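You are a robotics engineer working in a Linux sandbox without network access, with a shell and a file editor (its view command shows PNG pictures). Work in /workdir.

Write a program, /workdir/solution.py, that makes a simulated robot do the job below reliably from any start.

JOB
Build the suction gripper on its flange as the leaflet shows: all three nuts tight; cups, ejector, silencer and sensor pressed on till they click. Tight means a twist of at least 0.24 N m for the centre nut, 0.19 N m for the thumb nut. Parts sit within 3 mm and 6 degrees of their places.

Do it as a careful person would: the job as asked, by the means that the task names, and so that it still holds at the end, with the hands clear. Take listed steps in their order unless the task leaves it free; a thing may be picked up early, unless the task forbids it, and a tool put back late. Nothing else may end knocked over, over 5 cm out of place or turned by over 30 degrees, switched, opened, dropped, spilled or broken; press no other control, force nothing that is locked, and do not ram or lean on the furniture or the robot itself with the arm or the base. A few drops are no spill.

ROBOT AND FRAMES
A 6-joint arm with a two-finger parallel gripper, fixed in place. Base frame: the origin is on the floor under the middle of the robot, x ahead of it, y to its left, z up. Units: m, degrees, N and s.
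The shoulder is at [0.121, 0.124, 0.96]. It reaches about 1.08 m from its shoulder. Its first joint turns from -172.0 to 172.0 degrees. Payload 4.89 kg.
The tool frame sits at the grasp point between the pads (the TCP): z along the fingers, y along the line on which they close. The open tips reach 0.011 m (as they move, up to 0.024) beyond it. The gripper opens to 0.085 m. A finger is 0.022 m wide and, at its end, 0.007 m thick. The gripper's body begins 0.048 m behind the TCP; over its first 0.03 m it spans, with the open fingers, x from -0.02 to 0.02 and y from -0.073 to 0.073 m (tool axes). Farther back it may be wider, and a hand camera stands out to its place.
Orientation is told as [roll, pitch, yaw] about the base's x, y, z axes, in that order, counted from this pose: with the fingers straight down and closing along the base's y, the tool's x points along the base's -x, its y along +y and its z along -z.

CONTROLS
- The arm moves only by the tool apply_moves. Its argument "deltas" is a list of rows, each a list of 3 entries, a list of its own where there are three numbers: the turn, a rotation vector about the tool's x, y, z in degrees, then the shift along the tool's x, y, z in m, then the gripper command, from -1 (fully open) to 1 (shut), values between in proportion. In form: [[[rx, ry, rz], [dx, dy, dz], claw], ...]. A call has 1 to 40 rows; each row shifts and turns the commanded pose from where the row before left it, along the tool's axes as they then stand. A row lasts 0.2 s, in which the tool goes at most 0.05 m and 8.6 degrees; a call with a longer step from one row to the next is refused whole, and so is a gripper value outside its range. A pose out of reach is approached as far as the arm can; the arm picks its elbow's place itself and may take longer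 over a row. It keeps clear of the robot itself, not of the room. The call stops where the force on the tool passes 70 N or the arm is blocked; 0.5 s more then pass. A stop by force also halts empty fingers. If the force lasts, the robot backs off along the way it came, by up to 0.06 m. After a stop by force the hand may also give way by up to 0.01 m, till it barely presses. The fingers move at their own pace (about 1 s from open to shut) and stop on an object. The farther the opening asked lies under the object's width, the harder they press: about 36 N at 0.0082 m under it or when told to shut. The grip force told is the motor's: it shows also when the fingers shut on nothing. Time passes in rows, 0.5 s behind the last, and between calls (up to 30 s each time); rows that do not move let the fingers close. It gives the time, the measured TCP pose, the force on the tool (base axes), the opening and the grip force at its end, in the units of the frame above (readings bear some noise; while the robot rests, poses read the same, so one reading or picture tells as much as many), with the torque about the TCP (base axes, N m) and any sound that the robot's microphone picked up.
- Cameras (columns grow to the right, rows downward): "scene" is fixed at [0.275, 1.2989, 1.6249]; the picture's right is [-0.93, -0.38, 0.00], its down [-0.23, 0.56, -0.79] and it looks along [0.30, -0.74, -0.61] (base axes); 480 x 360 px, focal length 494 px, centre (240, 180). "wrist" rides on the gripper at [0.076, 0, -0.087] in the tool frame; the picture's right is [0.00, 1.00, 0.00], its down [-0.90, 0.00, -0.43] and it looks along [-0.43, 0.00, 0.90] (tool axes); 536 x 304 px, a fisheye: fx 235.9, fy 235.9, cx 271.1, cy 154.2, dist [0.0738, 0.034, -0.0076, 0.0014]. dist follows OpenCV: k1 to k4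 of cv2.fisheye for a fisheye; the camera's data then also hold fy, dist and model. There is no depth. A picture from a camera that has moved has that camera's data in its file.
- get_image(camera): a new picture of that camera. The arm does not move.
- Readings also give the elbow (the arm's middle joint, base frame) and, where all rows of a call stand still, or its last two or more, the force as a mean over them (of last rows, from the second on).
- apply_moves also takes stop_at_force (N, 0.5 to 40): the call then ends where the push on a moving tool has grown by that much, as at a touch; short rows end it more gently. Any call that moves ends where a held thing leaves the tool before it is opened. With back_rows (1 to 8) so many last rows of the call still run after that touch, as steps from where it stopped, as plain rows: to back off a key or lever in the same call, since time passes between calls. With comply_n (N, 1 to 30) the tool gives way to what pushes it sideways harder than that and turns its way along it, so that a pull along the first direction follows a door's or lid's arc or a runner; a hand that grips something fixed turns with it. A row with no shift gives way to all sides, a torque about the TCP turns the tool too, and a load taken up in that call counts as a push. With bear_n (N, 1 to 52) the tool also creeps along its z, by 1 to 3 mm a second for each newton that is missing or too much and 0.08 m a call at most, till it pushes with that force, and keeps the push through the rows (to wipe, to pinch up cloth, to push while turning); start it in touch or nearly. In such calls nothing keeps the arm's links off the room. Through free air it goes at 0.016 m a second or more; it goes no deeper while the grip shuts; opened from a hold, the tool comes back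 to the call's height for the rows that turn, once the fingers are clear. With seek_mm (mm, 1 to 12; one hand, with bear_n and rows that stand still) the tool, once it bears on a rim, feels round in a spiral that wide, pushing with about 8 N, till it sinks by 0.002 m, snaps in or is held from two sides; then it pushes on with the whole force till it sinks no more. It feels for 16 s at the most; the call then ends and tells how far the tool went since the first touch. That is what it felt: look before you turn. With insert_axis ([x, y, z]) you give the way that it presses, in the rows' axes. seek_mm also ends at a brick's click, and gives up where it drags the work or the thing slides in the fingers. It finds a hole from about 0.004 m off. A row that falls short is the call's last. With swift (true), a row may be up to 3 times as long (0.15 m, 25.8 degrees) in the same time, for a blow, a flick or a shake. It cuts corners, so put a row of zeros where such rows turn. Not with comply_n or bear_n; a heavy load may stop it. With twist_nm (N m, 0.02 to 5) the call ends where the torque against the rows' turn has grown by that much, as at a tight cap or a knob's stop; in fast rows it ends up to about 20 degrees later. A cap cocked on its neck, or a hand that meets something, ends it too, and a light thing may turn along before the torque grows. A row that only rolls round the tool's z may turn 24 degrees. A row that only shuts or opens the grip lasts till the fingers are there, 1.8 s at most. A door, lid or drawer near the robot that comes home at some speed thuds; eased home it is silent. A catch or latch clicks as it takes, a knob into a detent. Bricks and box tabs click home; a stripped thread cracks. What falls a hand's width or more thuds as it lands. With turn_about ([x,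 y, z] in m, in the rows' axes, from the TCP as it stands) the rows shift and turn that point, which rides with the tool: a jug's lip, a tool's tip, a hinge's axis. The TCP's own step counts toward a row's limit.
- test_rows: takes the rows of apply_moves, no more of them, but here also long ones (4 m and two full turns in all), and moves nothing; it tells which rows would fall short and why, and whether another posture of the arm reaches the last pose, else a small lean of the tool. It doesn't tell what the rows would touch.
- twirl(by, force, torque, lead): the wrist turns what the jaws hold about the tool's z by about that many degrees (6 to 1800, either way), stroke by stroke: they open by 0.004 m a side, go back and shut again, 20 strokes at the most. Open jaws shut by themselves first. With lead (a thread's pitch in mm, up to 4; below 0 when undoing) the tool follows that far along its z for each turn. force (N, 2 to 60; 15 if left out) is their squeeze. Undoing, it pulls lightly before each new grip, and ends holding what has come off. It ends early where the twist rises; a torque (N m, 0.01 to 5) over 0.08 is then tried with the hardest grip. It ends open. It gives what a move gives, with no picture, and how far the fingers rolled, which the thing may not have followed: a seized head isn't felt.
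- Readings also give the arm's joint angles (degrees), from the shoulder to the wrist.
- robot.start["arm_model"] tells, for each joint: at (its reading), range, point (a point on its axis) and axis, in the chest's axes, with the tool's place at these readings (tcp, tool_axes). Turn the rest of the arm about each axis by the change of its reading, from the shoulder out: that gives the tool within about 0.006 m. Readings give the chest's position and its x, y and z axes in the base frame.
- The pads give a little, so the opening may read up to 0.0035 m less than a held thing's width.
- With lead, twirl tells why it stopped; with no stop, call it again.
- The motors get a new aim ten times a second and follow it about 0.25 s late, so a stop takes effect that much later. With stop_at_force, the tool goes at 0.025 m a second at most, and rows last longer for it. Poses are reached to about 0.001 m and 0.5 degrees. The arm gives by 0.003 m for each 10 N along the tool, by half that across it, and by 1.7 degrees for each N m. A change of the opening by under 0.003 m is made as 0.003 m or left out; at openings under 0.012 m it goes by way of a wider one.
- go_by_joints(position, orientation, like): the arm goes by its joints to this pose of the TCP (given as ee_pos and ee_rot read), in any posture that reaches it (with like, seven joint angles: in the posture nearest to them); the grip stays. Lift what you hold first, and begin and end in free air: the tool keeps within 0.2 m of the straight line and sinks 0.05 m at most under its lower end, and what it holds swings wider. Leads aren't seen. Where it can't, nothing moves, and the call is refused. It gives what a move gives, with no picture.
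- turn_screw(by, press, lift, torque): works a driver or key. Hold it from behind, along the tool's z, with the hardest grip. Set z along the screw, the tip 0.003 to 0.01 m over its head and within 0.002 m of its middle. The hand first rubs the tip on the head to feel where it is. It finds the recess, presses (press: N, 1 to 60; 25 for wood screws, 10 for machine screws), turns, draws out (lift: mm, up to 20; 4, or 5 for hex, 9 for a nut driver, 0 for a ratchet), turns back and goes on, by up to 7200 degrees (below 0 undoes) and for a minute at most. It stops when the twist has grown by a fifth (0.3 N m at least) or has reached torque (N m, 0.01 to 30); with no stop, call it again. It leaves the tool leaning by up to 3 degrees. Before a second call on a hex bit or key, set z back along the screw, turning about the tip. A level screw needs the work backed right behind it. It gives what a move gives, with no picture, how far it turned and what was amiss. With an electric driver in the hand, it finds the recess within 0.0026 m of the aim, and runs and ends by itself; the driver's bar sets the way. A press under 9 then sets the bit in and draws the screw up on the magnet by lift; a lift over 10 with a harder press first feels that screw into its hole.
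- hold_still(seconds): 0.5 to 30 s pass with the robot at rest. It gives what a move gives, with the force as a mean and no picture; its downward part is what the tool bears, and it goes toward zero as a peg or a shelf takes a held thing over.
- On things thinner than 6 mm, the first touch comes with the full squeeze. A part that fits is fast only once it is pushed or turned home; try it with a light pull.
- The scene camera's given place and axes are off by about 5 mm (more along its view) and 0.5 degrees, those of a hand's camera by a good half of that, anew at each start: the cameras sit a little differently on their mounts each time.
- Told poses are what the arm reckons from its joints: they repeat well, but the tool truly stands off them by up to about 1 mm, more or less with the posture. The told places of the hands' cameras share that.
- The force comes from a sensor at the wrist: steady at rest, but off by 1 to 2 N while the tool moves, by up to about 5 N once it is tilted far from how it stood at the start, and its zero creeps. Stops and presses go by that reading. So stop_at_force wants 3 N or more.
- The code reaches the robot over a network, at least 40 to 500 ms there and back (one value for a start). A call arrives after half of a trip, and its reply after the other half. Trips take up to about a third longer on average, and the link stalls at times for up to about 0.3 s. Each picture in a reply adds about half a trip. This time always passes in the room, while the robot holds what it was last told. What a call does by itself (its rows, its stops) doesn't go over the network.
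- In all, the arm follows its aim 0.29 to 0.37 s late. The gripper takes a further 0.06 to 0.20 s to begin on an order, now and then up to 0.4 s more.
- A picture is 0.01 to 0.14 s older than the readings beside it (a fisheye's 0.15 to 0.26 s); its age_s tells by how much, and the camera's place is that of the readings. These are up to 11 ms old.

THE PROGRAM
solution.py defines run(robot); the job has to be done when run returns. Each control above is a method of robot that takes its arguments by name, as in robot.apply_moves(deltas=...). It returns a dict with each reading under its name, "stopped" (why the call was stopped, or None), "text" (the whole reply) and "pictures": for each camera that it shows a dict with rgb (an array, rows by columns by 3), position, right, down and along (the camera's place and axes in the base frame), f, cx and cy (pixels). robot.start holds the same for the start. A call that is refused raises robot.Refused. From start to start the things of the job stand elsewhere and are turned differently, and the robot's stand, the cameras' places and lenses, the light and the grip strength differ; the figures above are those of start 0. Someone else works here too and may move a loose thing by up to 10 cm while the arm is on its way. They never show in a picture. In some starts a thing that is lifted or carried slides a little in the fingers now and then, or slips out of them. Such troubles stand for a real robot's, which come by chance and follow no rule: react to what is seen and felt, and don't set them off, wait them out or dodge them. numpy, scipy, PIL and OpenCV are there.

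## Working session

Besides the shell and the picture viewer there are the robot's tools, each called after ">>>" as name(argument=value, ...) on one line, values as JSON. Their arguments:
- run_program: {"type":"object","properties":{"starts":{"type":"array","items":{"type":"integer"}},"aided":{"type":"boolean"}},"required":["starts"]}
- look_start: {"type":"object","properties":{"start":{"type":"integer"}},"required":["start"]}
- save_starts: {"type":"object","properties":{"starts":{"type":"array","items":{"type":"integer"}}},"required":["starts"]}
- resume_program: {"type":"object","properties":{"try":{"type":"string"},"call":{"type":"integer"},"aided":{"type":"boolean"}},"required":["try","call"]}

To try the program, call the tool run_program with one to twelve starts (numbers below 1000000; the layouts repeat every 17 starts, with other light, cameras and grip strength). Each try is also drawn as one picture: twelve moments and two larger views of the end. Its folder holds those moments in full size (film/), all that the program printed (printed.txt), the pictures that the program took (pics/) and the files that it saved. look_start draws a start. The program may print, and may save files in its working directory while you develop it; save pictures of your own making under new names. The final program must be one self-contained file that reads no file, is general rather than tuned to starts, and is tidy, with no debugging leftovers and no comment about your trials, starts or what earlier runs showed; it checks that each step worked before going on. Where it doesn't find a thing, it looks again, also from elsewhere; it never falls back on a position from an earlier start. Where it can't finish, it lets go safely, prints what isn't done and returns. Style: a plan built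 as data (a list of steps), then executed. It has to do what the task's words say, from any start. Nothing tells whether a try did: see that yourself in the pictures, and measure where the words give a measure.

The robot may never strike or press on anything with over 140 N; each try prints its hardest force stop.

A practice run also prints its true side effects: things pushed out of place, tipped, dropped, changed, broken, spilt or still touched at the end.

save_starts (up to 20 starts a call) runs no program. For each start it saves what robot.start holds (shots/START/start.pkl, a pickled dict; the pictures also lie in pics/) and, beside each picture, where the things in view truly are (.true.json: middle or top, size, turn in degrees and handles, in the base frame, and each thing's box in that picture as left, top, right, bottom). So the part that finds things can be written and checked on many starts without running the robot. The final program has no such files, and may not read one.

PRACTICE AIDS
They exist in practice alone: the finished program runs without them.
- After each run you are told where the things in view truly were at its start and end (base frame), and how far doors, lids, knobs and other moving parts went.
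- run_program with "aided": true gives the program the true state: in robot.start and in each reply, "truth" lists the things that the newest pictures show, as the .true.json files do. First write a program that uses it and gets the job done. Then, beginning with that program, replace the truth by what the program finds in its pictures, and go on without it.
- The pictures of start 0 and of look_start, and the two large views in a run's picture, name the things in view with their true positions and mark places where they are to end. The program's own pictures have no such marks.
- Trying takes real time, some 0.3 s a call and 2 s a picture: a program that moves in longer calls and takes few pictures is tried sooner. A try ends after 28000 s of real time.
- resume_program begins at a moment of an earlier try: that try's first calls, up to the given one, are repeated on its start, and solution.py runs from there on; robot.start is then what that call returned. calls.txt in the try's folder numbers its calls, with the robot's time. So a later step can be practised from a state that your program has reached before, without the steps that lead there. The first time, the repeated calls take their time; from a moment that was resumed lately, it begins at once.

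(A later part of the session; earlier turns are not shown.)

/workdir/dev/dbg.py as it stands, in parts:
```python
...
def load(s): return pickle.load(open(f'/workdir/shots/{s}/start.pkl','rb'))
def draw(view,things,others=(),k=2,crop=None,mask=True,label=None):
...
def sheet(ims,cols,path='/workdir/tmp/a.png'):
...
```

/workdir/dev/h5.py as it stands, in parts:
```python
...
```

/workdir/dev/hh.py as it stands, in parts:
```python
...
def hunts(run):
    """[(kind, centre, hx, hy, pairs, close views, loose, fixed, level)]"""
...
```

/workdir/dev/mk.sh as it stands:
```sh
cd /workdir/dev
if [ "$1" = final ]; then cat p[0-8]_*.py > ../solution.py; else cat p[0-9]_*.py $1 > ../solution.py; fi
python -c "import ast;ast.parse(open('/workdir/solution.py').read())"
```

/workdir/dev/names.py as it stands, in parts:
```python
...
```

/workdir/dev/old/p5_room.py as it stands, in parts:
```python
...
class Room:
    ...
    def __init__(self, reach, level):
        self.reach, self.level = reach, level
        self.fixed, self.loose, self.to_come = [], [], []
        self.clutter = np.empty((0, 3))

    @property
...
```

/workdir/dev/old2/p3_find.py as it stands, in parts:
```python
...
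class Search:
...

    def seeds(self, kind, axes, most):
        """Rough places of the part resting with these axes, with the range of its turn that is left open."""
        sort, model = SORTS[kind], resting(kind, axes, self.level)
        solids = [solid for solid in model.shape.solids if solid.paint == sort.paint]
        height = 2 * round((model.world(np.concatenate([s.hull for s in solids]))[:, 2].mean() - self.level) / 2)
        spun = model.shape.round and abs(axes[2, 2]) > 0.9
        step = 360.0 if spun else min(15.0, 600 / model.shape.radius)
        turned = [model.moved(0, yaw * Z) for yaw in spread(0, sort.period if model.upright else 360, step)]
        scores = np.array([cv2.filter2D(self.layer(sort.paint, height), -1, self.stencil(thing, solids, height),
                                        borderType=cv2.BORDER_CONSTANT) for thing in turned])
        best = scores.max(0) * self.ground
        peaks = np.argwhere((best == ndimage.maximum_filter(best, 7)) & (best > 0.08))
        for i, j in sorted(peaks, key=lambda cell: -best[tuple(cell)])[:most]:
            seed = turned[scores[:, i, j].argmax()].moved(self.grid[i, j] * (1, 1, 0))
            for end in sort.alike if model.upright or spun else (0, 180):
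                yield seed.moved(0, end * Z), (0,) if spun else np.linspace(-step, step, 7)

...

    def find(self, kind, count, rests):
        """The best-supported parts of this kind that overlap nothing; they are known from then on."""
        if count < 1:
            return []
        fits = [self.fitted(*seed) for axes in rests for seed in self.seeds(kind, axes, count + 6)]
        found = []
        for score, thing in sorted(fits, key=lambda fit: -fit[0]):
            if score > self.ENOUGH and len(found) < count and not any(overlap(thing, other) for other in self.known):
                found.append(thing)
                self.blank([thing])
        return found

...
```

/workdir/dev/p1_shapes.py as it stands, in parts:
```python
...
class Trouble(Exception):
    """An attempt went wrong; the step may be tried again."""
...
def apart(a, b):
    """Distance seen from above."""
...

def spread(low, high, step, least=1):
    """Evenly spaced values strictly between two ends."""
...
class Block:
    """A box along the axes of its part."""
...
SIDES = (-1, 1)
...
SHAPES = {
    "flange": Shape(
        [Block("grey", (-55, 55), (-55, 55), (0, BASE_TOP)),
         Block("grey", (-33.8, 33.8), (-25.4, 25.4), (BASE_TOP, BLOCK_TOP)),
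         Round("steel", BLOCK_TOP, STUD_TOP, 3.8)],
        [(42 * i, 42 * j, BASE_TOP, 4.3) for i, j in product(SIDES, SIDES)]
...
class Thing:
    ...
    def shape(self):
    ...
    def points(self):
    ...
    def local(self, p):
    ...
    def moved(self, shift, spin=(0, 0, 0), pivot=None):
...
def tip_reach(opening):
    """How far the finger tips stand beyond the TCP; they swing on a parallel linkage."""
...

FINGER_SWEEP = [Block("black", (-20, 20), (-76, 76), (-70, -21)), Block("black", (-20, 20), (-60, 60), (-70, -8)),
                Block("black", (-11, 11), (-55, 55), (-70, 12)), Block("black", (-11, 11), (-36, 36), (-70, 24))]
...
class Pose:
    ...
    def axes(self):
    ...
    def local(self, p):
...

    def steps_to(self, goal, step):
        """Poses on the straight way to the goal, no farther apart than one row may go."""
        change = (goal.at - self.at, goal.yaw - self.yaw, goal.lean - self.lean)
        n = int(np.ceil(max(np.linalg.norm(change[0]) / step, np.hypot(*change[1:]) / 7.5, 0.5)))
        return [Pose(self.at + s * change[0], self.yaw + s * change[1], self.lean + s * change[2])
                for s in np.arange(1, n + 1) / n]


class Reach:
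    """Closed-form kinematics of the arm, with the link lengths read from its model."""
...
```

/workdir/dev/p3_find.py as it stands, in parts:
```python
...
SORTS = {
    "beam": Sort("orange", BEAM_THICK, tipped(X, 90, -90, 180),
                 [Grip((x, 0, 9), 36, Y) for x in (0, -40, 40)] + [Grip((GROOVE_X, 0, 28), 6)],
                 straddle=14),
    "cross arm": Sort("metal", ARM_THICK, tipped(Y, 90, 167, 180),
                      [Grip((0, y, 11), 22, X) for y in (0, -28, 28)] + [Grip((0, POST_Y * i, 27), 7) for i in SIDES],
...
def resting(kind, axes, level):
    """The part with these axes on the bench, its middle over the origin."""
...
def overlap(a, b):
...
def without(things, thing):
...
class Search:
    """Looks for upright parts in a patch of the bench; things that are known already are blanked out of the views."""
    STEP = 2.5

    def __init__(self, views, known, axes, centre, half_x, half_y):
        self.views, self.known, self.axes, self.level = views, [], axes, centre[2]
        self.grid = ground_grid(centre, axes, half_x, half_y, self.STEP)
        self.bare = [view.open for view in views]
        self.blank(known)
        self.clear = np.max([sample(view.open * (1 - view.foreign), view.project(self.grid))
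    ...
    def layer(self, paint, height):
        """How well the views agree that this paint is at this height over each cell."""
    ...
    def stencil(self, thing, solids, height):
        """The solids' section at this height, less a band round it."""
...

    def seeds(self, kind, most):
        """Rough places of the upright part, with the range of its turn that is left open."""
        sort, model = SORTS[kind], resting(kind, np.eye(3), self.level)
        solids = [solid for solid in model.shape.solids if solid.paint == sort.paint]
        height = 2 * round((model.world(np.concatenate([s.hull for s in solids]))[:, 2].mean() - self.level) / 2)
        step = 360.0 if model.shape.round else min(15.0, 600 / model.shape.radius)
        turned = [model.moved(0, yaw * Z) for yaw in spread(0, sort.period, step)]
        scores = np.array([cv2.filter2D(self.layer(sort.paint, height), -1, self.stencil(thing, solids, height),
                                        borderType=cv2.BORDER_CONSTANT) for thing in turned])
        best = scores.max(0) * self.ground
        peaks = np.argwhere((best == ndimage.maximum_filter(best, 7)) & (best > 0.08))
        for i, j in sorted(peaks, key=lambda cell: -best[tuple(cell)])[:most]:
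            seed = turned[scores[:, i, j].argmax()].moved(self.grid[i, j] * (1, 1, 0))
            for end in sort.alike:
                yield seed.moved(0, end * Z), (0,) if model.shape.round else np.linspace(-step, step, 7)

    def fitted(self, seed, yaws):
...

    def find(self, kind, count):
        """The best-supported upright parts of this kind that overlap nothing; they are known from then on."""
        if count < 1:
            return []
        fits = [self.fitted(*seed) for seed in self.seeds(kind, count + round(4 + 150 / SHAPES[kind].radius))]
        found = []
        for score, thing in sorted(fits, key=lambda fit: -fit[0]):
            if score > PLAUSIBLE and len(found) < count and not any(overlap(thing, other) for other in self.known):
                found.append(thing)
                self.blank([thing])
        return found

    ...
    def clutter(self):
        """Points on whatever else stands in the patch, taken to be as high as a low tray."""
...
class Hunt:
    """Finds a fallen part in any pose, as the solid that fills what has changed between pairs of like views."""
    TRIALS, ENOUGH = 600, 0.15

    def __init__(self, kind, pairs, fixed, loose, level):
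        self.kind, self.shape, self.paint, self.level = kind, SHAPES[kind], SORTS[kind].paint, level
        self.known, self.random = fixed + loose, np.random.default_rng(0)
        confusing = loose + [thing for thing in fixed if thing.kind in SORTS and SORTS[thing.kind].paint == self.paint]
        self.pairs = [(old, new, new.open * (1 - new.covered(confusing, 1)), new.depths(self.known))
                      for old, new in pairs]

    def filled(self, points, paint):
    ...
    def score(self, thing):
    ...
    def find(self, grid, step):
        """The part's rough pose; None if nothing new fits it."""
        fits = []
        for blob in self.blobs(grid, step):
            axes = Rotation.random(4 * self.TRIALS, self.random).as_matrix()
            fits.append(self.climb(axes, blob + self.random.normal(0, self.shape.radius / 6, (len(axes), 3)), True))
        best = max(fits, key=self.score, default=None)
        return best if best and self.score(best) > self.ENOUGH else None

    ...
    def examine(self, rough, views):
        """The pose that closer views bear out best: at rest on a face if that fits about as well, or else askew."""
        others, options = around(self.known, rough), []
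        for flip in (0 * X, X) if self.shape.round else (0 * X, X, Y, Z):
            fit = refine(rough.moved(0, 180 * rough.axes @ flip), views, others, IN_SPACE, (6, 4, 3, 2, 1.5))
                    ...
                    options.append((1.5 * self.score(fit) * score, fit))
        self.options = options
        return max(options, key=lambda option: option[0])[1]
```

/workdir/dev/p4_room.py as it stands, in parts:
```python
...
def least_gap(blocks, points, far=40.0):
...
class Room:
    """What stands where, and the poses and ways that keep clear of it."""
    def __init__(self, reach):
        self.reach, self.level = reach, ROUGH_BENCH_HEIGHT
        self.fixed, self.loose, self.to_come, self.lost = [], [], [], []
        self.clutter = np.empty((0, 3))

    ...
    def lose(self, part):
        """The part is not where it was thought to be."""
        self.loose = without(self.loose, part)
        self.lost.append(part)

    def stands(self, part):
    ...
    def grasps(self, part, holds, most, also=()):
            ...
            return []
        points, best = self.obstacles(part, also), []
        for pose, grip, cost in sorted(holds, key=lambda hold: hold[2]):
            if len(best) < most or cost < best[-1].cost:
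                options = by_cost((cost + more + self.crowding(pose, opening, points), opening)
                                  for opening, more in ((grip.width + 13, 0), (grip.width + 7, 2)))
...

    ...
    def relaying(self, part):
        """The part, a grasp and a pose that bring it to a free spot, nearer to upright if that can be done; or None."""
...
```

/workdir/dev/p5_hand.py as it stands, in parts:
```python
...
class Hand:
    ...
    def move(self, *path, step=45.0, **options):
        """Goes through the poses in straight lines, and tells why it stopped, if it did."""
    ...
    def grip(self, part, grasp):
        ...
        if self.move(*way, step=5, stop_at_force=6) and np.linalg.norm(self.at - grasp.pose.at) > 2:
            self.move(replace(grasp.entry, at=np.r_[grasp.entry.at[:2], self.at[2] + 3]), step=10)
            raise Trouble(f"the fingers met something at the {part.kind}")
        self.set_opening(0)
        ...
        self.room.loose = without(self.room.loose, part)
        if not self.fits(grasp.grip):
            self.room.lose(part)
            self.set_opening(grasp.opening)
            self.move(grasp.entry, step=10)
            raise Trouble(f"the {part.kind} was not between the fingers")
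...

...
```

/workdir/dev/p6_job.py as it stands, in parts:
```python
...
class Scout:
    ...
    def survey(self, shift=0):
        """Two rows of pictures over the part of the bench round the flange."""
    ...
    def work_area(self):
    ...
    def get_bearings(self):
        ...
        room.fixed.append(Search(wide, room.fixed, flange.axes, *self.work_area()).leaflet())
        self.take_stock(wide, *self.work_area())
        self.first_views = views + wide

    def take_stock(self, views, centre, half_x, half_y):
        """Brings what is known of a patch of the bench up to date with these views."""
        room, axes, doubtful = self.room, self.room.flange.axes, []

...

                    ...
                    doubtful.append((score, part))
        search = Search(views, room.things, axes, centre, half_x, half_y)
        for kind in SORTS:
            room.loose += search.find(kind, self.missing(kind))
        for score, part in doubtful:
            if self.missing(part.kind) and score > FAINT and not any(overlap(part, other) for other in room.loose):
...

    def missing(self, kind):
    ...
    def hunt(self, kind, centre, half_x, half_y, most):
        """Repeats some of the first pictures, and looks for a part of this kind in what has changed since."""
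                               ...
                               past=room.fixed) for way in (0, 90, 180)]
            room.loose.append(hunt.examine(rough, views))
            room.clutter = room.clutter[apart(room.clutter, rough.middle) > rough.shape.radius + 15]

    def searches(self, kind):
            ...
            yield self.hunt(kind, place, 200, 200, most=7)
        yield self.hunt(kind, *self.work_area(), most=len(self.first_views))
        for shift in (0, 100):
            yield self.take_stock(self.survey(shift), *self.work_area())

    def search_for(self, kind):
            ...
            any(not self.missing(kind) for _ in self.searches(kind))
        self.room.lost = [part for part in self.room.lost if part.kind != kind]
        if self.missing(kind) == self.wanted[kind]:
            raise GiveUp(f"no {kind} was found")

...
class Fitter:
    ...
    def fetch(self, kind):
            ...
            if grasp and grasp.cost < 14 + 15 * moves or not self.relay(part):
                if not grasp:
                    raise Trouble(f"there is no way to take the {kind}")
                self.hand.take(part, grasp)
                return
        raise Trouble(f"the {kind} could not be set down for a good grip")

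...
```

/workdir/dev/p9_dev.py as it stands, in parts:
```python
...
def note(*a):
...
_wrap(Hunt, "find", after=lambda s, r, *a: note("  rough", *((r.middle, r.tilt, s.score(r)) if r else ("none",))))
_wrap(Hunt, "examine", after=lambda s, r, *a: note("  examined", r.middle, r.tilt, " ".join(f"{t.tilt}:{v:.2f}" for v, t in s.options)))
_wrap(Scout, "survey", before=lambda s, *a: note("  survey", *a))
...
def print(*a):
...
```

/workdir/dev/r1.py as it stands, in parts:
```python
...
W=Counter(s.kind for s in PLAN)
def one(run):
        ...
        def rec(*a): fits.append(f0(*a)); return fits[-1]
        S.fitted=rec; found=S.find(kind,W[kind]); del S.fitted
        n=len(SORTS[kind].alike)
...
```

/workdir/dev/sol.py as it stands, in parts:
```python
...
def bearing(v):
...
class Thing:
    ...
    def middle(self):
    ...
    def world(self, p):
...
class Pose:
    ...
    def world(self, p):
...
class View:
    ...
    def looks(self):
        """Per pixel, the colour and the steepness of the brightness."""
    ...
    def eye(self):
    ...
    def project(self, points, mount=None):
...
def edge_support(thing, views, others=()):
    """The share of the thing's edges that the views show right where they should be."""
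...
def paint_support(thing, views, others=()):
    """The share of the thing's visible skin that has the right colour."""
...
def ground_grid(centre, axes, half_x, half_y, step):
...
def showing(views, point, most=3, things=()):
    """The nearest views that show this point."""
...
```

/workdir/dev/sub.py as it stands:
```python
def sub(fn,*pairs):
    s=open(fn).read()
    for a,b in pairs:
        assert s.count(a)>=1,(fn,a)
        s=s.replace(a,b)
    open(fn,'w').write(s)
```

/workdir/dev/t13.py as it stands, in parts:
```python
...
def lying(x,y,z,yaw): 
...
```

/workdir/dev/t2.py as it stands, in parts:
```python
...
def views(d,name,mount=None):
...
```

```bash
cd /workdir/dev; python - <<'E'
from sub import sub
sub('p3_find.py',
('''"""Looks for upright parts in a patch of the bench; things that are known already are blanked out of the views."""''',
 '''"""Looks for parts that rest on a patch of the bench; things that are known are blanked out of the views."""'''),
('''    def seeds(self, kind, most):
        """Rough places of the upright part, with the range of its turn that is left open."""
        sort, model = SORTS[kind], resting(kind, np.eye(3), self.level)''',
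'''    def seeds(self, kind, axes, most):
        """Rough places of the part resting with these axes, with the range of its turn that is left open."""
        sort, model = SORTS[kind], resting(kind, axes, self.level)'''),
('''        step = 360.0 if model.shape.round else min(15.0, 600 / model.shape.radius)
        turned = [model.moved(0, yaw * Z) for yaw in spread(0, sort.period, step)]''',
'''        spun = model.shape.round and abs(axes[2, 2]) > 0.9
        step = 360.0 if spun else min(15.0, 600 / model.shape.radius)
        turned = [model.moved(0, yaw * Z) for yaw in spread(0, sort.period if model.upright else 360, step)]'''),
('''            for end in sort.alike:
                yield seed.moved(0, end * Z), (0,) if model.shape.round else np.linspace(-step, step, 7)''',
'''            for end in sort.alike if model.upright or spun else (0, 180):
                yield seed.moved(0, end * Z), (0,) if spun else np.linspace(-step, step, 7)'''),
('''    def find(self, kind, count):
        """The best-supported upright parts of this kind that overlap nothing; they are known from then on."""
        if count < 1:
            return []
        fits = [self.fitted(*seed) for seed in self.seeds(kind, count + round(4 + 150 / SHAPES[kind].radius))]
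''','''    def find(self, kind, count, rests):
        """The best-supported parts of this kind that overlap nothing; they are known from then on."""
        if count < 1:
            return []
        most = count + round(4 + 150 / SHAPES[kind].radius)
        fits = [self.fitted(*seed) for axes in rests for seed in self.seeds(kind, axes, most)]
'''),
('''    TRIALS, ENOUGH = 600, 0.15
''','''    TRIALS, FILLED, BORNE_OUT = 600, 0.15, 0.09
'''),
("self.score(best) > self.ENOUGH else None","self.score(best) > self.FILLED else None"),
('''        """The pose that closer views bear out best: at rest on a face if that fits about as well, or else askew."""''',
'''        """The pose that closer views bear out best, if any: at rest on a face where that fits about as well."""'''),
('''        self.options = options
        return max(options, key=lambda option: option[0])[1]''',
'''        self.options = options
        merit, best = max(options, key=lambda option: option[0])
        return best if merit > self.BORNE_OUT else None'''),
)
sub('p1_shapes.py',('''FINGER_SWEEP = [''','''def pad_sweeps(width, opening):
    """The space that the pads pass through as they close on a part, in the tool frame."""
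    return [Block("black", (-11, 11), (side * (width / 2 - 1.5), side * opening / 2), (-10, tip_reach(width) - 2.5))
            for side in SIDES]


FINGER_SWEEP = ['''))
sub('p4_room.py',
('''        self.fixed, self.loose, self.to_come, self.lost = [], [], [], []
''','''        self.fixed, self.loose, self.to_come = [], [], []
        self.lost, self.phantoms, self.failed_grasps = [], [], []
'''),
('''        for pose, grip, cost in sorted(holds, key=lambda hold: hold[2]):
            if len(best) < most or cost < best[-1].cost:
''','''        near = points[apart(points, part.middle) < part.shape.radius + 30]
        for pose, grip, cost in sorted(holds, key=lambda hold: hold[2]):
            cost += 12 * sum(failed.is_like(pose) for failed in self.failed_grasps)
            if ((len(best) < most or cost < best[-1].cost)
                    and least_gap(pad_sweeps(grip.width, grip.width + 7), pose.local(near)) > 0):
'''),
)
sub('p1_shapes.py',('''    def steps_to(self, goal, step):''','''    def is_like(self, other):
        return np.linalg.norm(self.at - other.at) < 8 and abs(self.axes - other.axes).max() < 0.3

    def steps_to(self, goal, step):'''))
sub('p5_hand.py',
('''            self.move(replace(grasp.entry, at=np.r_[grasp.entry.at[:2], self.at[2] + 3]), step=10)
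''','''            self.room.failed_grasps.append(grasp.pose)
            self.room.lose(part)
            self.move(replace(grasp.entry, at=np.r_[grasp.entry.at[:2], self.at[2] + 3]), step=10)
'''),
('''        if not self.fits(grasp.grip):
            self.room.lose(part)
''','''        if not self.fits(grasp.grip):
            self.room.failed_grasps.append(grasp.pose)
            self.room.lose(part)
'''))
sub('p6_job.py',
('''        self.take_stock(wide, *self.work_area())
''','''        self.take_stock(wide, *self.work_area(), lying=True)
'''),
('''    def take_stock(self, views, centre, half_x, half_y):
        """Brings what is known of a patch of the bench up to date with these views."""''',
'''    def take_stock(self, views, centre, half_x, half_y, lying=False):
        """Brings what is known of a patch of the bench up to date; new parts are taken to stand, unless lying."""'''),
('''        search = Search(views, room.things, axes, centre, half_x, half_y)
        for kind in SORTS:
            room.loose += search.find(kind, self.missing(kind))
''','''        search = Search(views, room.things + room.phantoms, axes, centre, half_x, half_y)
        for kind in SORTS:
            room.loose += search.find(kind, self.missing(kind), [np.eye(3)])
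        for kind in SORTS if lying else ():
            room.loose += search.find(kind, self.missing(kind), SORTS[kind].fallen)
'''),
('''            room.loose.append(hunt.examine(rough, views))
            room.clutter = room.clutter[apart(room.clutter, rough.middle) > rough.shape.radius + 15]
''','''            part = hunt.examine(rough, views)
            if part:
                room.loose.append(part)
                room.clutter = room.clutter[apart(room.clutter, part.middle) > part.shape.radius + 15]
'''),
('''        yield self.hunt(kind, *self.work_area(), most=len(self.first_views))
        for shift in (0, 100):
            yield self.take_stock(self.survey(shift), *self.work_area())
''','''        yield self.take_stock(self.survey(100), *self.work_area())
        yield self.hunt(kind, *self.work_area(), most=len(self.first_views))
        yield self.take_stock(self.survey(), *self.work_area(), lying=True)
'''),
('''        self.room.lost = [part for part in self.room.lost if part.kind != kind]
''','''        self.room.lost = [part for part in self.room.lost if part.kind != kind]
'''),
('''                if not grasp:
                    raise Trouble(f"there is no way to take the {kind}")
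''','''                if not grasp:
                    self.room.lose(part)
                    raise Trouble(f"there is no way to take the {kind}")
'''))
sub('p4_room.py',('''        """The part is not where it was thought to be."""
        self.loose = without(self.loose, part)
        self.lost.append(part)
''','''        """The part is not as it was thought to be. After a second time at one place, it was never there."""
        self.loose = without(self.loose, part)
        if sum(overlap(part, earlier) for earlier in self.ever_lost) > 1:
            self.phantoms.append(part)
        self.ever_lost.append(part)
        self.lost.append(part)
'''),("self.lost, self.phantoms, self.failed_grasps = [], [], []","self.lost, self.ever_lost, self.phantoms, self.failed_grasps = [], [], [], []"))
sub('p4_room.py',("After a second time at one place, it was never there.","The third time at one place, it is taken never to have been there."))
sub('p9_dev.py',('''note("  examined", r.middle, r.tilt, ''','''note("  examined", r and r.middle, r and r.tilt, '''))
sub('r1.py',("found=S.find(kind,W[kind])","found=S.find(kind,W[kind],[np.eye(3)]); found+=S.find(kind,W[kind]-len(found),SORTS[kind].fallen)"))
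E
cat > h8.py <<'E'
from hh import *
for a in sys.argv[1:]:
    run,i=a.split(':'); st=int(run.split('start')[1])
    kind,c,hx,hy,pairs,close,loose,fixed,lv=hunts(run)[int(i)]
    h=Hunt(kind,pairs,fixed,loose,lv); p=h.examine(h.find(ground_grid(c,fixed[0].axes,hx,hy,3.5),3.5),close)
    room=Room(Reach(load(st%17))); room.level=lv; room.fixed=fixed; room.loose=loose+[p]; room.clutter=looks(run)[16][4]
    t=time.time(); w=room.relaying(p)
    print(a,p.tilt,w and (w[0].tilt,w[1].grip.centre,round(w[1].cost),w[1].pose.lean,w[1].opening,w[2].lean),round(time.time()-t))
E
python h8.py 015_start4:0 015_start2:0 015_start3:1 015_start1:0 015_start1:1;  OMP_NUM_THREADS=1 timeout 570 python r1.py 13 | awk 'NF>2'
```

```text
015_start4:0 41 (41, (0, 0, 18.5), 37, 40, 18, -1.000000000000004) 1
015_start2:0 90 (90, (0, 0, 18.5), 44, -64, 15, 26.0) 1
015_start3:1 90 (90, (0, 0, 18.5), 42, -60, 21, 29.999999999999996) 1
015_start1:0 90 (90, (0, 0, 18.5), 51, -48, 15, 41.999999999999986) 1
015_start1:1 90 (90, (0, 0, 18.5), 18, 28, 21, -62.0) 1
013_start100 5s cross arm 2/2 r0 lo0.67 hi0.40
013_start101 6s pin 2/2 r0 lo0.81 hi0.48
013_start102 6s sensor 0/1 r-1 lo0.00 hi0.33
013_start103 5s pin 2/2 r2 lo0.58 hi0.26
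013_start110 5s cup 4/4 r0 lo0.66 hi0.37
015_start1 5s pin 2/2 r2 lo0.66 hi0.28
015_start3 5s pin 2/2 r3 lo0.54 hi0.25
```

```bash
cd /workdir/dev; cat > h6.py <<'E'
from h5 import *
vs,loose,fixed=survey('013_start102')
S=Search(vs,fixed+loose,fixed[0].axes,fixed[0].world((0,60,0)),540,340)
ims=[]
fits=[(*S.fitted(*sd),sd[0]) for ax in SORTS['sensor'].fallen for sd in S.seeds('sensor',ax,10)]
for s,f,sd in sorted(fits,key=lambda f:-f[0])[:3]:
    sv=showing(vs,f.middle)
    print(round(s,2),f.middle.round(),f.tilt,round(bearing(f.axes[:,2])),'seed',sd.middle.round(),round(bearing(sd.axes[:,2])),[(round(edge_support(f,[v]),2),round(paint_support(f,[v]),2)) for v in sv])
    ims+=[draw(v,[f],k=4,crop=(v.project(f.middle),30),mask=False) for v in sv]
sheet(ims,3)
E
python h6.py
```

```text
0.33 [754.  40. 748.] 90 161 seed [752.  35. 748.] 142 [(np.float64(0.44), np.float64(0.66)), (np.float64(0.54), np.float64(0.85)), (np.float64(0.35), np.float64(0.61))]
0.29 [755.  50. 748.] 90 -172 seed [752.  57. 748.] -142 [(np.float64(0.38), np.float64(0.65)), (np.float64(0.3), np.float64(0.54)), (np.float64(0.51), np.float64(0.82))]
0.18 [754.  38. 748.] 90 -15 seed [752.  35. 748.] -38 [(np.float64(0.4), np.float64(0.35)), (np.float64(0.54), np.float64(0.53)), (np.float64(0.32), np.float64(0.36))]
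```

View /workdir/tmp/a.png

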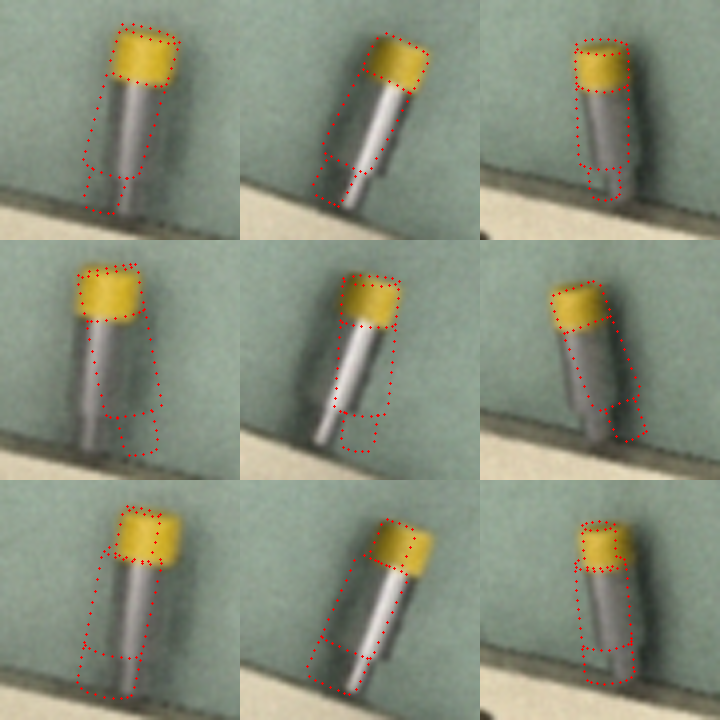

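```bash
cd /workdir/dev; python - <<'E'
from sub import sub
sub('p3_find.py',
('''    def seeds(self, kind, axes, most):''','''    def matches(self, thing, paint):
        """For each cell, how well the thing's solids of that paint would fit there."""
        solids = [solid for solid in thing.shape.solids if solid.paint == paint]
        height = 2 * round((thing.world(np.concatenate([s.hull for s in solids]))[:, 2].mean() - self.level) / 2)
        return cv2.filter2D(self.layer(paint, height), -1, self.stencil(thing, solids, height),
                            borderType=cv2.BORDER_CONSTANT)

    def seeds(self, kind, axes, most):'''),
('''        solids = [solid for solid in model.shape.solids if solid.paint == sort.paint]
        height = 2 * round((model.world(np.concatenate([s.hull for s in solids]))[:, 2].mean() - self.level) / 2)
        spun =''','''        spun ='''),
('''        scores = np.array([cv2.filter2D(self.layer(sort.paint, height), -1, self.stencil(thing, solids, height),
                                        borderType=cv2.BORDER_CONSTANT) for thing in turned])
''','''        paints = set(model.shape.paints) if model.shape.round and not spun else [sort.paint]
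        scores = np.array([sum(self.matches(thing, paint) for paint in paints) for thing in turned])
'''))
E
python h6.py; sed -i 's/^    vs,loose,fixed=survey.*//' /dev/null; ls ../runs/009_start17
```

```text
0.56 [755.  43. 748.] 90 171 seed [755.  42. 748.] 172 [(np.float64(0.57), np.float64(0.85)), (np.float64(0.7), np.float64(0.87)), (np.float64(0.61), np.float64(0.78))]
0.25 [755.  43. 748.] 90 -12 seed [755.  42. 748.] -8 [(np.float64(0.4), np.float64(0.46)), (np.float64(0.56), np.float64(0.52)), (np.float64(0.46), np.float64(0.49))]
0.2 [792. -84. 748.] 90 -112 seed [793. -85. 748.] -112 [(np.float64(0.33), np.float64(0.69)), (np.float64(0.29), np.float64(0.68)), (np.float64(0.28), np.float64(0.52))]
calls.txt
film
film.png
kept.pkl
log.txt
pics
printed.txt
solution.pysed: couldn't edit /dev/null: not a regular file
```

```bash
cd /workdir/dev; sh mk.sh tmp_f.py; python names.py
```

```text
undefined set()
unused {'_SKIP', 'SLEEVE_HEIGHT', '_tb', 'GROOVE_FLOOR', '_', 'NEST_TOP', 'POST_Y', '_lower', 'POST_TOP', 'run', 'PIN_DEPTH', 'PIN_X', 'BEAM_STUD_TOP'}
unused methods {'__init__'}
long [1103, 2015, 2018, 2022, 2031, 2032, 2036, 2038, 2040, 2073, 2074]
```

>>> run_program(starts=[2,3,4,5,6,7])

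```text
start 2: the program did not end by itself; ended at 253 s after 160 calls; force stops 0; side effects: none; picture: runs/016_start2/film.png
truly, at the start (base frame, m): dowel pin middle [0.512, 0.073, 0.754], turned -97.0 degrees; dowel pin middle [0.476, 0.157, 0.754], turned 74.0 degrees; gripper beam middle [0.729, 0.209, 0.757], turned -100.0 degrees; cross arm middle [0.713, 0.433, 0.762], turned 64.0 degrees; spacer sleeve middle [0.71, 0.647, 0.752], turned -81.0 degrees; spacer sleeve middle [0.514, 0.45, 0.752], turned 162.0 degrees; cross arm middle [0.804, 0.524, 0.762], turned 85.0 degrees; spacer sleeve middle [0.676, 0.583, 0.752], turned -70.0 degrees; spacer sleeve middle [0.447, 0.323, 0.752], turned 11.0 degrees; centre nut middle [0.447, 0.47, 0.751], turned 167.0 degrees; thumb nut middle [0.594, 0.332, 0.748], turned 71.0 degrees; suction cup middle [0.789, -0.006, 0.753], turned -112.0 degrees; suction cup middle [0.798, 0.048, 0.753], turned -75.0 degrees; thumb nut middle [0.588, 0.392, 0.748], turned 110.0 degrees; suction cup middle [0.469, -0.156, 0.753], turned 83.0 degrees; suction cup middle [0.444, -0.02, 0.753], turned -117.0 degrees
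truly, at the end (base frame, m): gripper beam middle [0.729, 0.209, 0.757], turned -100.0 degrees; cross arm middle [0.713, 0.433, 0.762], turned 64.0 degrees; spacer sleeve middle [0.71, 0.647, 0.752], turned -81.0 degrees; spacer sleeve middle [0.514, 0.45, 0.752], turned 162.0 degrees; cross arm middle [0.804, 0.524, 0.762], turned 85.0 degrees; spacer sleeve middle [0.676, 0.583, 0.752], turned -70.0 degrees; spacer sleeve middle [0.447, 0.323, 0.752], turned 11.0 degrees; centre nut middle [0.447, 0.47, 0.751], turned 167.0 degrees; thumb nut middle [0.594, 0.332, 0.748], turned 71.0 degrees; suction cup middle [0.789, -0.006, 0.753], turned -112.0 degrees; suction cup middle [0.798, 0.048, 0.753], turned -75.0 degrees; thumb nut middle [0.588, 0.392, 0.748], turned 110.0 degrees; suction cup middle [0.469, -0.156, 0.753], turned 83.0 degrees; suction cup middle [0.444, -0.02, 0.753], turned -117.0 degrees; vacuum ejector middle [0.434, 0.182, 0.757], turned -40.0 degrees; silencer middle [0.796, -0.155, 0.752], turned 151.0 degrees
left pin: the pin slipped out of the fingers

start 3: the program ran to its end; ended at 1159 s after 779 calls; force stops 0; side effects: none; picture: runs/016_start3/film.png
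truly, at the start (base frame, m): dowel pin middle [0.535, 0.126, 0.754], turned -169.0 degrees; dowel pin middle [0.646, 0.178, 0.754], turned 72.0 degrees; gripper beam middle [0.451, 0.26, 0.757], turned 96.0 degrees; cross arm middle [0.77, 0.326, 0.762], turned -81.0 degrees; spacer sleeve middle [0.622, 0.385, 0.752], turned 119.0 degrees; spacer sleeve middle [0.573, 0.49, 0.752], turned -177.0 degrees; cross arm middle [0.686, 0.631, 0.762], turned 103.0 degrees; spacer sleeve middle [0.717, 0.556, 0.752], turned -116.0 degrees; spacer sleeve middle [0.524, 0.421, 0.752], turned -22.0 degrees; centre nut middle [0.581, 0.442, 0.751], turned 120.0 degrees; thumb nut middle [0.441, 0.454, 0.748], turned 81.0 degrees; suction cup middle [0.766, 0.246, 0.753], turned 19.0 degrees; suction cup middle [0.853, 0.006, 0.753], turned -113.0 degrees; thumb nut middle [0.431, 0.724, 0.748], turned 160.0 degrees; suction cup middle [0.637, -0.087, 0.753], turned -150.0 degrees; suction cup middle [0.622, 0.117, 0.753], turned -168.0 degrees
truly, at the end (base frame, m): dowel pin middle [0.57, 0.145, 0.744], turned -71.0 degrees; dowel pin middle [0.584, 0.35, 0.751], turned -159.0 degrees; gripper beam middle [0.451, 0.26, 0.757], turned 96.0 degrees; cross arm middle [0.77, 0.326, 0.762], turned -81.0 degrees; spacer sleeve middle [0.622, 0.385, 0.752], turned 119.0 degrees; spacer sleeve middle [0.573, 0.49, 0.752], turned -177.0 degrees; cross arm middle [0.686, 0.631, 0.762], turned 103.0 degrees; spacer sleeve middle [0.717, 0.556, 0.752], turned -116.0 degrees; spacer sleeve middle [0.524, 0.421, 0.752], turned -22.0 degrees; centre nut middle [0.581, 0.442, 0.751], turned 120.0 degrees; thumb nut middle [0.441, 0.454, 0.748], turned 81.0 degrees; suction cup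 middle [0.766, 0.246, 0.753], turned 19.0 degrees; suction cup middle [0.853, 0.006, 0.753], turned -113.0 degrees; thumb nut middle [0.431, 0.724, 0.748], turned 160.0 degrees; suction cup middle [0.637, -0.087, 0.753], turned -150.0 degrees; suction cup middle [0.622, 0.117, 0.753], turned -168.0 degrees
left pin: the pin slipped out of the fingers
left pin: the pin slipped out of the fingers
left pin: a move was refused: row 1 steps farther than a row can; nothing moved
left pin: there is no way to take the pin
left pin: there is no way to take the pin
left pin: there is no way to take the pin
Stopped: no pin was found.

start 4: the program ran to its end; ended at 592 s after 372 calls; force stops 0; side effects: none; picture: runs/016_start4/film.png
truly, at the start (base frame, m): dowel pin middle [0.575, 0.506, 0.754], turned -118.0 degrees; gripper beam middle [0.759, 0.414, 0.757], turned -72.0 degrees; cross arm middle [0.758, 0.77, 0.762], turned -132.0 degrees; spacer sleeve middle [0.445, 0.479, 0.752], turned -1.0 degrees; spacer sleeve middle [0.47, 0.366, 0.752], turned -146.0 degrees; cross arm middle [0.715, 0.619, 0.762], turned 134.0 degrees; spacer sleeve middle [0.519, 0.593, 0.752], turned -89.0 degrees; spacer sleeve middle [0.563, 0.643, 0.752], turned 44.0 degrees; centre nut middle [0.553, 0.703, 0.751], turned -148.0 degrees; thumb nut middle [0.466, 0.689, 0.748], turned -105.0 degrees; suction cup middle [0.562, 0.089, 0.753], turned -159.0 degrees; suction cup middle [0.646, 0.186, 0.753], turned -82.0 degrees; thumb nut middle [0.627, 0.473, 0.748], turned -131.0 degrees; suction cup middle [0.662, 0.286, 0.753], turned -117.0 degrees; suction cup middle [0.479, 0.006, 0.753], turned -88.0 degrees; vacuum ejector middle [0.488, 0.294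, 0.757], turned -37.0 degrees
truly, at the end (base frame, m): gripper beam middle [0.585, 0.385, 0.801], turned -90.0 degrees; cross arm middle [0.758, 0.77, 0.762], turned -132.0 degrees; spacer sleeve middle [0.445, 0.479, 0.752], turned -1.0 degrees; spacer sleeve middle [0.47, 0.366, 0.752], turned -146.0 degrees; cross arm middle [0.715, 0.619, 0.762], turned 134.0 degrees; spacer sleeve middle [0.519, 0.593, 0.752], turned -89.0 degrees; spacer sleeve middle [0.563, 0.643, 0.752], turned 44.0 degrees; centre nut middle [0.553, 0.703, 0.751], turned -148.0 degrees; thumb nut middle [0.466, 0.689, 0.748], turned -105.0 degrees; suction cup middle [0.562, 0.089, 0.753], turned -159.0 degrees; suction cup middle [0.646, 0.186, 0.753], turned -82.0 degrees; thumb nut middle [0.454, 0.565, 0.748], turned -176.0 degrees; suction cup middle [0.735, 0.246, 0.753], turned -87.0 degrees; suction cup middle [0.479, 0.006, 0.753], turned -88.0 degrees; vacuum ejector middle [0.456, 0.206, 0.757], turned 7.0 degrees; silencer middle [0.569, 0.204, 0.752], turned -154.0 degrees
left pin: the pin slipped out of the fingers
left pin: the pin does not find its seat
right pin: the pin slipped out of the fingers
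beam: the beam slipped out of the fingers
beam: rising was cut short: stopped in row 1: the held thing left the tool; the commanded pose is now the measured one
Done.

start 5: the program ran to its end; ended at 469 s after 325 calls; force stops 0; side effects: none; picture: runs/016_start5/film.png
truly, at the start (base frame, m): dowel pin middle [0.196, -0.675, 0.754], turned -53.0 degrees; dowel pin middle [0.304, -0.485, 0.754], turned -7.0 degrees; gripper beam middle [0.57, -0.631, 0.757], turned -134.0 degrees; cross arm middle [0.603, -0.184, 0.762], turned -25.0 degrees; spacer sleeve middle [0.416, -0.431, 0.752], turned -65.0 degrees; spacer sleeve middle [0.697, -0.151, 0.752], turned -116.0 degrees; cross arm middle [0.675, -0.453, 0.762], turned 49.0 degrees; spacer sleeve middle [0.571, -0.371, 0.752], turned 171.0 degrees; spacer sleeve middle [0.864, -0.304, 0.752], turned -17.0 degrees; centre nut middle [0.64, -0.264, 0.751], turned 142.0 degrees; thumb nut middle [0.402, -0.379, 0.748], turned 76.0 degrees; suction cup middle [0.38, -0.601, 0.753], turned -52.0 degrees; suction cup middle [0.44, -0.789, 0.753], turned -177.0 degrees; thumb nut middle [0.738, -0.433, 0.748], turned -10.0 degrees; suction cup middle [0.259, -0.783, 0.753], turned -130.0 degrees; suction cup middle [0.257, -0.573, 0.753], turned -42.0 degrees
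truly, at the end (base frame, m): dowel pin middle [0.489, -0.479, 0.784], turned -99.0 degrees; dowel pin middle [0.437, -0.482, 0.768], turned 5.0 degrees; gripper beam middle [0.57, -0.631, 0.757], turned -134.0 degrees; cross arm middle [0.603, -0.184, 0.762], turned -25.0 degrees; spacer sleeve middle [0.416, -0.431, 0.752], turned -65.0 degrees; spacer sleeve middle [0.697, -0.151, 0.752], turned -116.0 degrees; cross arm middle [0.675, -0.453, 0.762], turned 49.0 degrees; spacer sleeve middle [0.571, -0.371, 0.752], turned 171.0 degrees; spacer sleeve middle [0.864, -0.304, 0.752], turned -17.0 degrees; centre nut middle [0.64, -0.264, 0.751], turned 142.0 degrees; thumb nut middle [0.402, -0.379, 0.748], turned 76.0 degrees; suction cup middle [0.38, -0.601, 0.753], turned -52.0 degrees; suction cup middle [0.44, -0.789, 0.753], turned -177.0 degrees; thumb nut middle [0.738, -0.433, 0.748], turned -10.0 degrees; suction cup middle [0.259, -0.783, 0.753], turned -130.0 degrees; suction cup middle [0.257, -0.573, 0.753], turned -42.0 degrees
left pin: the pin slipped out of the fingers
Stopped: no pin was found.

start 6: the program ran to its end; ended at 721 s after 402 calls; force stops 0; side effects: none; picture: runs/016_start6/film.png
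truly, at the start (base frame, m): gripper beam middle [0.785, 0.326, 0.757], turned -86.0 degrees; cross arm middle [0.665, 0.519, 0.762], turned -12.0 degrees; spacer sleeve middle [0.632, 0.426, 0.752], turned -61.0 degrees; spacer sleeve middle [0.507, 0.346, 0.752], turned 82.0 degrees; cross arm middle [0.757, 0.6, 0.762], turned -15.0 degrees; spacer sleeve middle [0.515, 0.401, 0.752], turned -8.0 degrees; spacer sleeve middle [0.798, 0.723, 0.752], turned 147.0 degrees; centre nut middle [0.588, 0.712, 0.751], turned -129.0 degrees; thumb nut middle [0.577, 0.523, 0.748], turned -23.0 degrees; suction cup middle [0.516, 0.193, 0.753], turned -132.0 degrees; suction cup middle [0.586, 0.093, 0.753], turned -126.0 degrees; thumb nut middle [0.58, 0.446, 0.748], turned 94.0 degrees; suction cup middle [0.574, 0.025, 0.753], turned 139.0 degrees; suction cup middle [0.648, 0.028, 0.753], turned 30.0 degrees; vacuum ejector middle [0.854, 0.3, 0.757], turned 70.0 degrees; silencer middle [0.86, 0.168, 0.752], turned -105.0 degrees
truly, at the end (base frame, m): dowel pin middle [0.636, 0.358, 0.784], turned -165.0 degrees; dowel pin middle [0.643, 0.321, 0.788], turned 136.0 degrees; gripper beam middle [0.785, 0.326, 0.757], turned -86.0 degrees; cross arm middle [0.665, 0.52, 0.762], turned -12.0 degrees; spacer sleeve middle [0.633, 0.424, 0.752], turned -56.0 degrees; spacer sleeve middle [0.507, 0.346, 0.752], turned 82.0 degrees; cross arm middle [0.757, 0.6, 0.762], turned -15.0 degrees; spacer sleeve middle [0.515, 0.401, 0.752], turned -8.0 degrees; spacer sleeve middle [0.798, 0.723, 0.752], turned 147.0 degrees; centre nut middle [0.588, 0.712, 0.751], turned -129.0 degrees; thumb nut middle [0.577, 0.523, 0.748], turned -23.0 degrees; suction cup middle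 [0.516, 0.193, 0.753], turned -132.0 degrees; suction cup middle [0.517, 0.092, 0.753], turned 127.0 degrees; thumb nut middle [0.58, 0.446, 0.748], turned 94.0 degrees; suction cup middle [0.574, 0.025, 0.753], turned 139.0 degrees; suction cup middle [0.648, 0.028, 0.753], turned 30.0 degrees
left pin: the pin slipped out of the fingers
right pin: the pin slipped out of the fingers
right pin: the fingers met something at the pin
right pin: the fingers met something at the pin
right pin: there is no way to take the pin
right pin: the fingers met something at the pin
right pin: there is no way to take the pin
right pin: there is no way to take the pin
right pin: there is no way to take the pin
Stopped: all attempts at the right pin failed.

start 7: the program ran to its end; ended at 494 s after 283 calls; force stops 0; side effects: none; picture: runs/016_start7/film.png
truly, at the start (base frame, m): dowel pin middle [0.567, -0.505, 0.754], turned -150.0 degrees; dowel pin middle [0.6, -0.347, 0.754], turned -25.0 degrees; gripper beam middle [0.827, -0.174, 0.757], turned -90.0 degrees; cross arm middle [0.679, 0.141, 0.762], turned -3.0 degrees; spacer sleeve middle [0.767, -0.197, 0.752], turned 162.0 degrees; spacer sleeve middle [0.638, -0.029, 0.752], turned -157.0 degrees; cross arm middle [0.513, 0.04, 0.762], turned -172.0 degrees; spacer sleeve middle [0.783, -0.068, 0.752], turned 74.0 degrees; spacer sleeve middle [0.872, 0.155, 0.752], turned 127.0 degrees; centre nut middle [0.578, 0.164, 0.751], turned 97.0 degrees; thumb nut middle [0.576, 0.021, 0.748], turned 147.0 degrees; suction cup middle [0.503, -0.221, 0.753], turned -28.0 degrees; suction cup middle [0.517, -0.308, 0.753], turned -173.0 degrees; thumb nut middle [0.464, -0.149, 0.748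], turned 175.0 degrees; suction cup middle [0.749, -0.262, 0.753], turned -37.0 degrees; suction cup middle [0.577, -0.441, 0.753], turned -159.0 degrees
truly, at the end (base frame, m): gripper beam middle [0.635, -0.165, 0.801], turned -90.0 degrees; cross arm middle [0.679, 0.141, 0.762], turned -3.0 degrees; spacer sleeve middle [0.877, -0.123, 0.747], turned -175.0 degrees; spacer sleeve middle [0.637, 0.018, 0.752], turned -135.0 degrees; cross arm middle [0.513, 0.04, 0.762], turned -172.0 degrees; spacer sleeve middle [0.783, -0.068, 0.752], turned 74.0 degrees; spacer sleeve middle [0.872, 0.155, 0.752], turned 127.0 degrees; centre nut middle [0.578, 0.164, 0.751], turned 97.0 degrees; thumb nut middle [0.576, 0.021, 0.748], turned 147.0 degrees; suction cup middle [0.503, -0.221, 0.753], turned -28.0 degrees; suction cup middle [0.517, -0.308, 0.753], turned -173.0 degrees; thumb nut middle [0.464, -0.149, 0.748], turned 175.0 degrees; suction cup middle [0.684, -0.385, 0.753], turned -36.0 degrees; suction cup middle [0.577, -0.441, 0.753], turned -159.0 degrees; vacuum ejector middle [0.508, -0.373, 0.757], turned 137.0 degrees; silencer middle [0.615, -0.386, 0.752], turned 154.0 degrees
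left pin: the pin slipped out of the fingers
right pin: the pin slipped out of the fingers
beam: the beam slipped out of the fingers
Done.
```

```bash
cd /workdir/runs; tail -5 016_start2/printed.txt; tail -3 016_start2/calls.txt | cut -c1-200; for s in 2 3 5 6; do echo == $s; cut -c1-130 016_start$s/log.txt | grep -v "RECOVER None\|survey$\|flange <" | head -48; done
```

```text
left pin: the pin slipped out of the fingers
158 251.6 s apply_moves
159 252.7 s apply_moves
160 253.0 s get_image
== 2
69 STEP left pin
80   confirm pin <pin [474.8,155.9,739.4] t0> [-0.1,0.5,0.] 0.19
87   grip pin <G L0 c0> w 8.20 off [-0.2,-0.1,1.1]
90   DROP <pin [549.5,224.2,799.1] t0>
94   LOSE <pin [549.2,223.8,799.2] t0>
94 PRINT left pin: the pin slipped out of the fingers
106   feel pin None 
106   HUNT pin [549.3,223.9,739.8] 200 200
138   rough [474.3,155.8,752.3] 175 0.60
157   examined None None 175:0.00 5:0.00 0:0.00 0:0.00 90:0.00 90:0.00
157   survey 100
190   HUNT pin [643.9,233.7,739.8] 540 340
== 3
61 STEP left pin
72   confirm pin <pin [646.6,178.7,739.8] t0> [0.2,-0.8,0.] 0.48
78   grip pin <G L0 c0> w 8.10 off [-0.3,-0.1,-0.]
84   DROP <pin [583.9,304.3,807.3] t0>
87   LOSE <pin [584.2,304.4,807.] t0>
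87 PRINT left pin: the pin slipped out of the fingers
98   feel pin None 
98   HUNT pin [584.2,304.4,740.2] 200 200
128   rough [646.1,178.3,752.5] 6 0.57
145   examined None None 6:0.00 174:0.00 0:0.00 0:0.00 90:0.00 90:0.00
145   survey 100
173   HUNT pin [645.3,285.5,740.2] 540 340
225   rough [646.1,178.7,752.5] 2 0.61
251   examined None None 3:0.00 177:0.00 0:0.00 0:0.00 90:0.00 90:0.00
298   confirm pin <pin [535.6,125.9,739.8] t0> [0.2,0.,0.] 0.30
305   grip pin <G L0 c0> w 8.10 off [0.3,-0.3,0.7]
308     heard thud
308     stopped stopped in row 5: the held thing left the tool; the commanded pose is now the measured one
308   LOSE <pin [545.6,162.5,832.2] t1>
308 PRINT left pin: the pin slipped out of the fingers
311 PRINT left pin: a move was refused: row 1 steps farther than a row can; nothing moved
322   feel pin None 
322   HUNT pin [545.6,162.7,740.2] 200 200
350   rough [646.1,178.4,752.8] 171 0.54
368   examined None None 172:0.00 9:0.00 0:0.00 0:0.00 90:0.00 90:0.00
368   survey 100
398   HUNT pin [645.3,285.5,740.2] 540 340
450   rough [645.7,178.8,752.6] 6 0.61
483   examined None None 6:0.00 174:0.00 0:0.00 0:0.00 90:0.00 90:0.00
529   confirm pin <pin [556.9,140.5,743.9] t90> [0.2,-0.3,0.] 0.39
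529   LOSE <pin [556.9,140.5,743.9] t90>
529 PRINT left pin: there is no way to take the pin
534   HUNT pin [569.9,145.7,740.2] 200 200
564   rough [646.3,178.6,752.6] 174 0.55
582   examined None None 175:0.00 5:0.00 0:0.00 0:0.00 90:0.00 90:0.00
582   survey 100
610   HUNT pin [645.3,285.5,740.2] 540 340
666   rough [646.,179.,752.5] 177 0.62
698   examined None None 175:0.00 5:0.00 0:0.00 0:0.00 90:0.00 90:0.00
742   confirm pin <pin [558.,138.7,743.9] t90> [1.1,-1.9,0.] 0.26
742   LOSE <pin [558.,138.7,743.9] t90>
742 PRINT left pin: there is no way to take the pin
747   HUNT pin [570.6,144.7,740.2] 200 200
776   rough [646.8,178.2,753.2] 170 0.55
795   examined None None 170:0.00 10:0.00 0:0.00 0:0.00 90:0.00 90:0.00
795   survey 100
824   HUNT pin [645.3,285.5,740.2] 540 340
877   rough [646.2,178.6,752.6] 174 0.62
== 5
58 STEP left pin
69   confirm pin <pin [304.4,-485.5,739.4] t0> [-0.2,-0.1,0.] 0.62
75   grip pin <G L0 c0> w 7.90 off [-0.3,-0.1,-0.1]
79   DROP <pin [436.6,-482.5,798.7] t0>
83   LOSE <pin [436.8,-481.3,799.] t0>
83 PRINT left pin: the pin slipped out of the fingers
93   feel pin None 
93   HUNT pin [436.8,-481.3,739.8] 200 200
120   rough [304.8,-485.6,752.3] 5 0.54
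136   examined None None 4:0.00 176:0.00 0:0.00 0:0.00 90:0.00 90:0.00
136   survey 100
162   HUNT pin [516.3,-538.2,739.8] 540 340
216   rough [303.8,-486.6,752.7] 168 0.58
245   examined None None 168:0.00 12:0.00 0:0.00 0:0.00 90:0.00 90:0.00
290   confirm pin <pin [196.,-676.8,739.4] t0> [0.2,-0.3,0.] 0.66
296   grip pin <G L0 c0> w 7.90 off [-0.2,-0.6,0.2]
308     seek [-1.7,0.1,-14.3] w 7.90 F [0.,-0.8,1.]  stopped in row 3: it sank and 
308   lowered [-1.4,0.2,-0.4] w 7.90
318   feel pin 0.00 
318 STEP right pin
318   survey 100
343   HUNT pin [516.3,-538.2,739.8] 540 340
394   rough [303.4,-486.7,752.2] 168 0.58
427   examined None None 167:0.00 13:0.00 0:0.00 0:0.00 90:0.00 90:0.00
461 PRINT Stopped: no pin was found.
== 6
67 STEP left pin
79   confirm pin <pin [588.2,146.,739.5] t0> [0.2,0.1,0.] 0.26
86   grip pin <G L0 c0> w 8.00 off [0.1,0.3,0.8]
92   DROP <pin [636.8,355.4,807.1] t0>
95   LOSE <pin [636.8,355.5,807.1] t0>
95 PRINT left pin: the pin slipped out of the fingers
106   feel pin None 
106   HUNT pin [636.9,355.4,739.9] 200 200
141   rough [609.7,430.8,744.] 82 0.58
161   examined [610.2,429.8,743.6] 90 90:0.18 90:0.18 0:0.03 90:0.27 90:0.29
165   confirm pin <pin [624.,434.5,743.6] t90> [0.7,-0.2,0.] 0.36
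174   grip pin <G L28 c51> w 8.00 off [-0.7,0.2,0.5]
176   set_down pin <P [555.4,148.7,762.9] y37 L-62>
193   confirm pin <pin [537.4,133.5,739.5] t0> [1.6,-0.7,0.] 0.25
200   grip pin <G L0 c0> w 8.00 off [0.7,0.2,-0.1]
218     seek [-1.1,2.6,-14.8] w 8.00 F [0.2,-0.5,2.1]  stopped in row 3: it sank and 
218   lowered [-0.7,3.2,-1.4] w 8.00
228   feel pin 0.00 
228 STEP right pin
234   confirm pin <pin [651.1,-23.4,739.5] t0> [0.1,0.3,0.] 0.32
241   grip pin <G L0 c0> w 8.00 off [0.2,-0.4,0.5]
246   DROP <pin [633.5,313.5,807.] t0>
250   LOSE <pin [633.6,313.3,807.] t0>
250 PRINT right pin: the pin slipped out of the fingers
261   feel pin None 
261   HUNT pin [633.6,313.4,739.9] 200 200
293   rough [645.,319.8,787.7] 98 0.72
312   examined [644.,319.2,787.6] 90 89:0.35 92:0.32 0:0.02 90:0.46 90:0.47
316   confirm pin <pin [634.1,308.8,787.6] t90> [1.,-1.6,0.] 0.57
322   LOSE <pin [653.7,328.7,787.6] t90>
323 PRINT right pin: the fingers met something at the pin
327   HUNT pin [643.9,318.8,739.9] 200 200
360   rough [645.,319.8,786.7] 92 0.70
380   examined [644.,319.3,787.6] 90 95:0.31 85:0.31 0:0.03 90:0.42 90:0.50
383   confirm pin <pin [634.5,308.6,787.6] t90> [0.5,-0.9,0.] 0.56
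394   LOSE <pin [653.7,328.8,787.6] t90>
395 PRINT right pin: the fingers met something at the pin
399   HUNT pin [644.1,318.7,739.9] 200 200
435   rough [645.,320.4,788.3] 102 0.70
454   examined [643.9,319.7,787.6] 90 89:0.33 92:0.32 0:0.03 90:0.48 90:0.48
458   confirm pin <pin [635.,309.7,787.6] t90> [1.5,-0.7,0.] 0.48
458   LOSE <pin [635.,309.7,787.6] t90>
458 PRINT right pin: there is no way to take the pin
464   HUNT pin [644.8,319.6,739.9] 200 200
495   rough [645.6,320.6,787.9] 86 0.71
515   examined [644.9,318.8,787.6] 90 95:0.29 86:0.30 0:0.03 90:0.42 90:0.43
518   confirm pin <pin [654.1,328.6,787.6] t90> [-1.8,1.2,0.] 0.50
527   LOSE <pin [654.1,328.6,787.6] t90>
```

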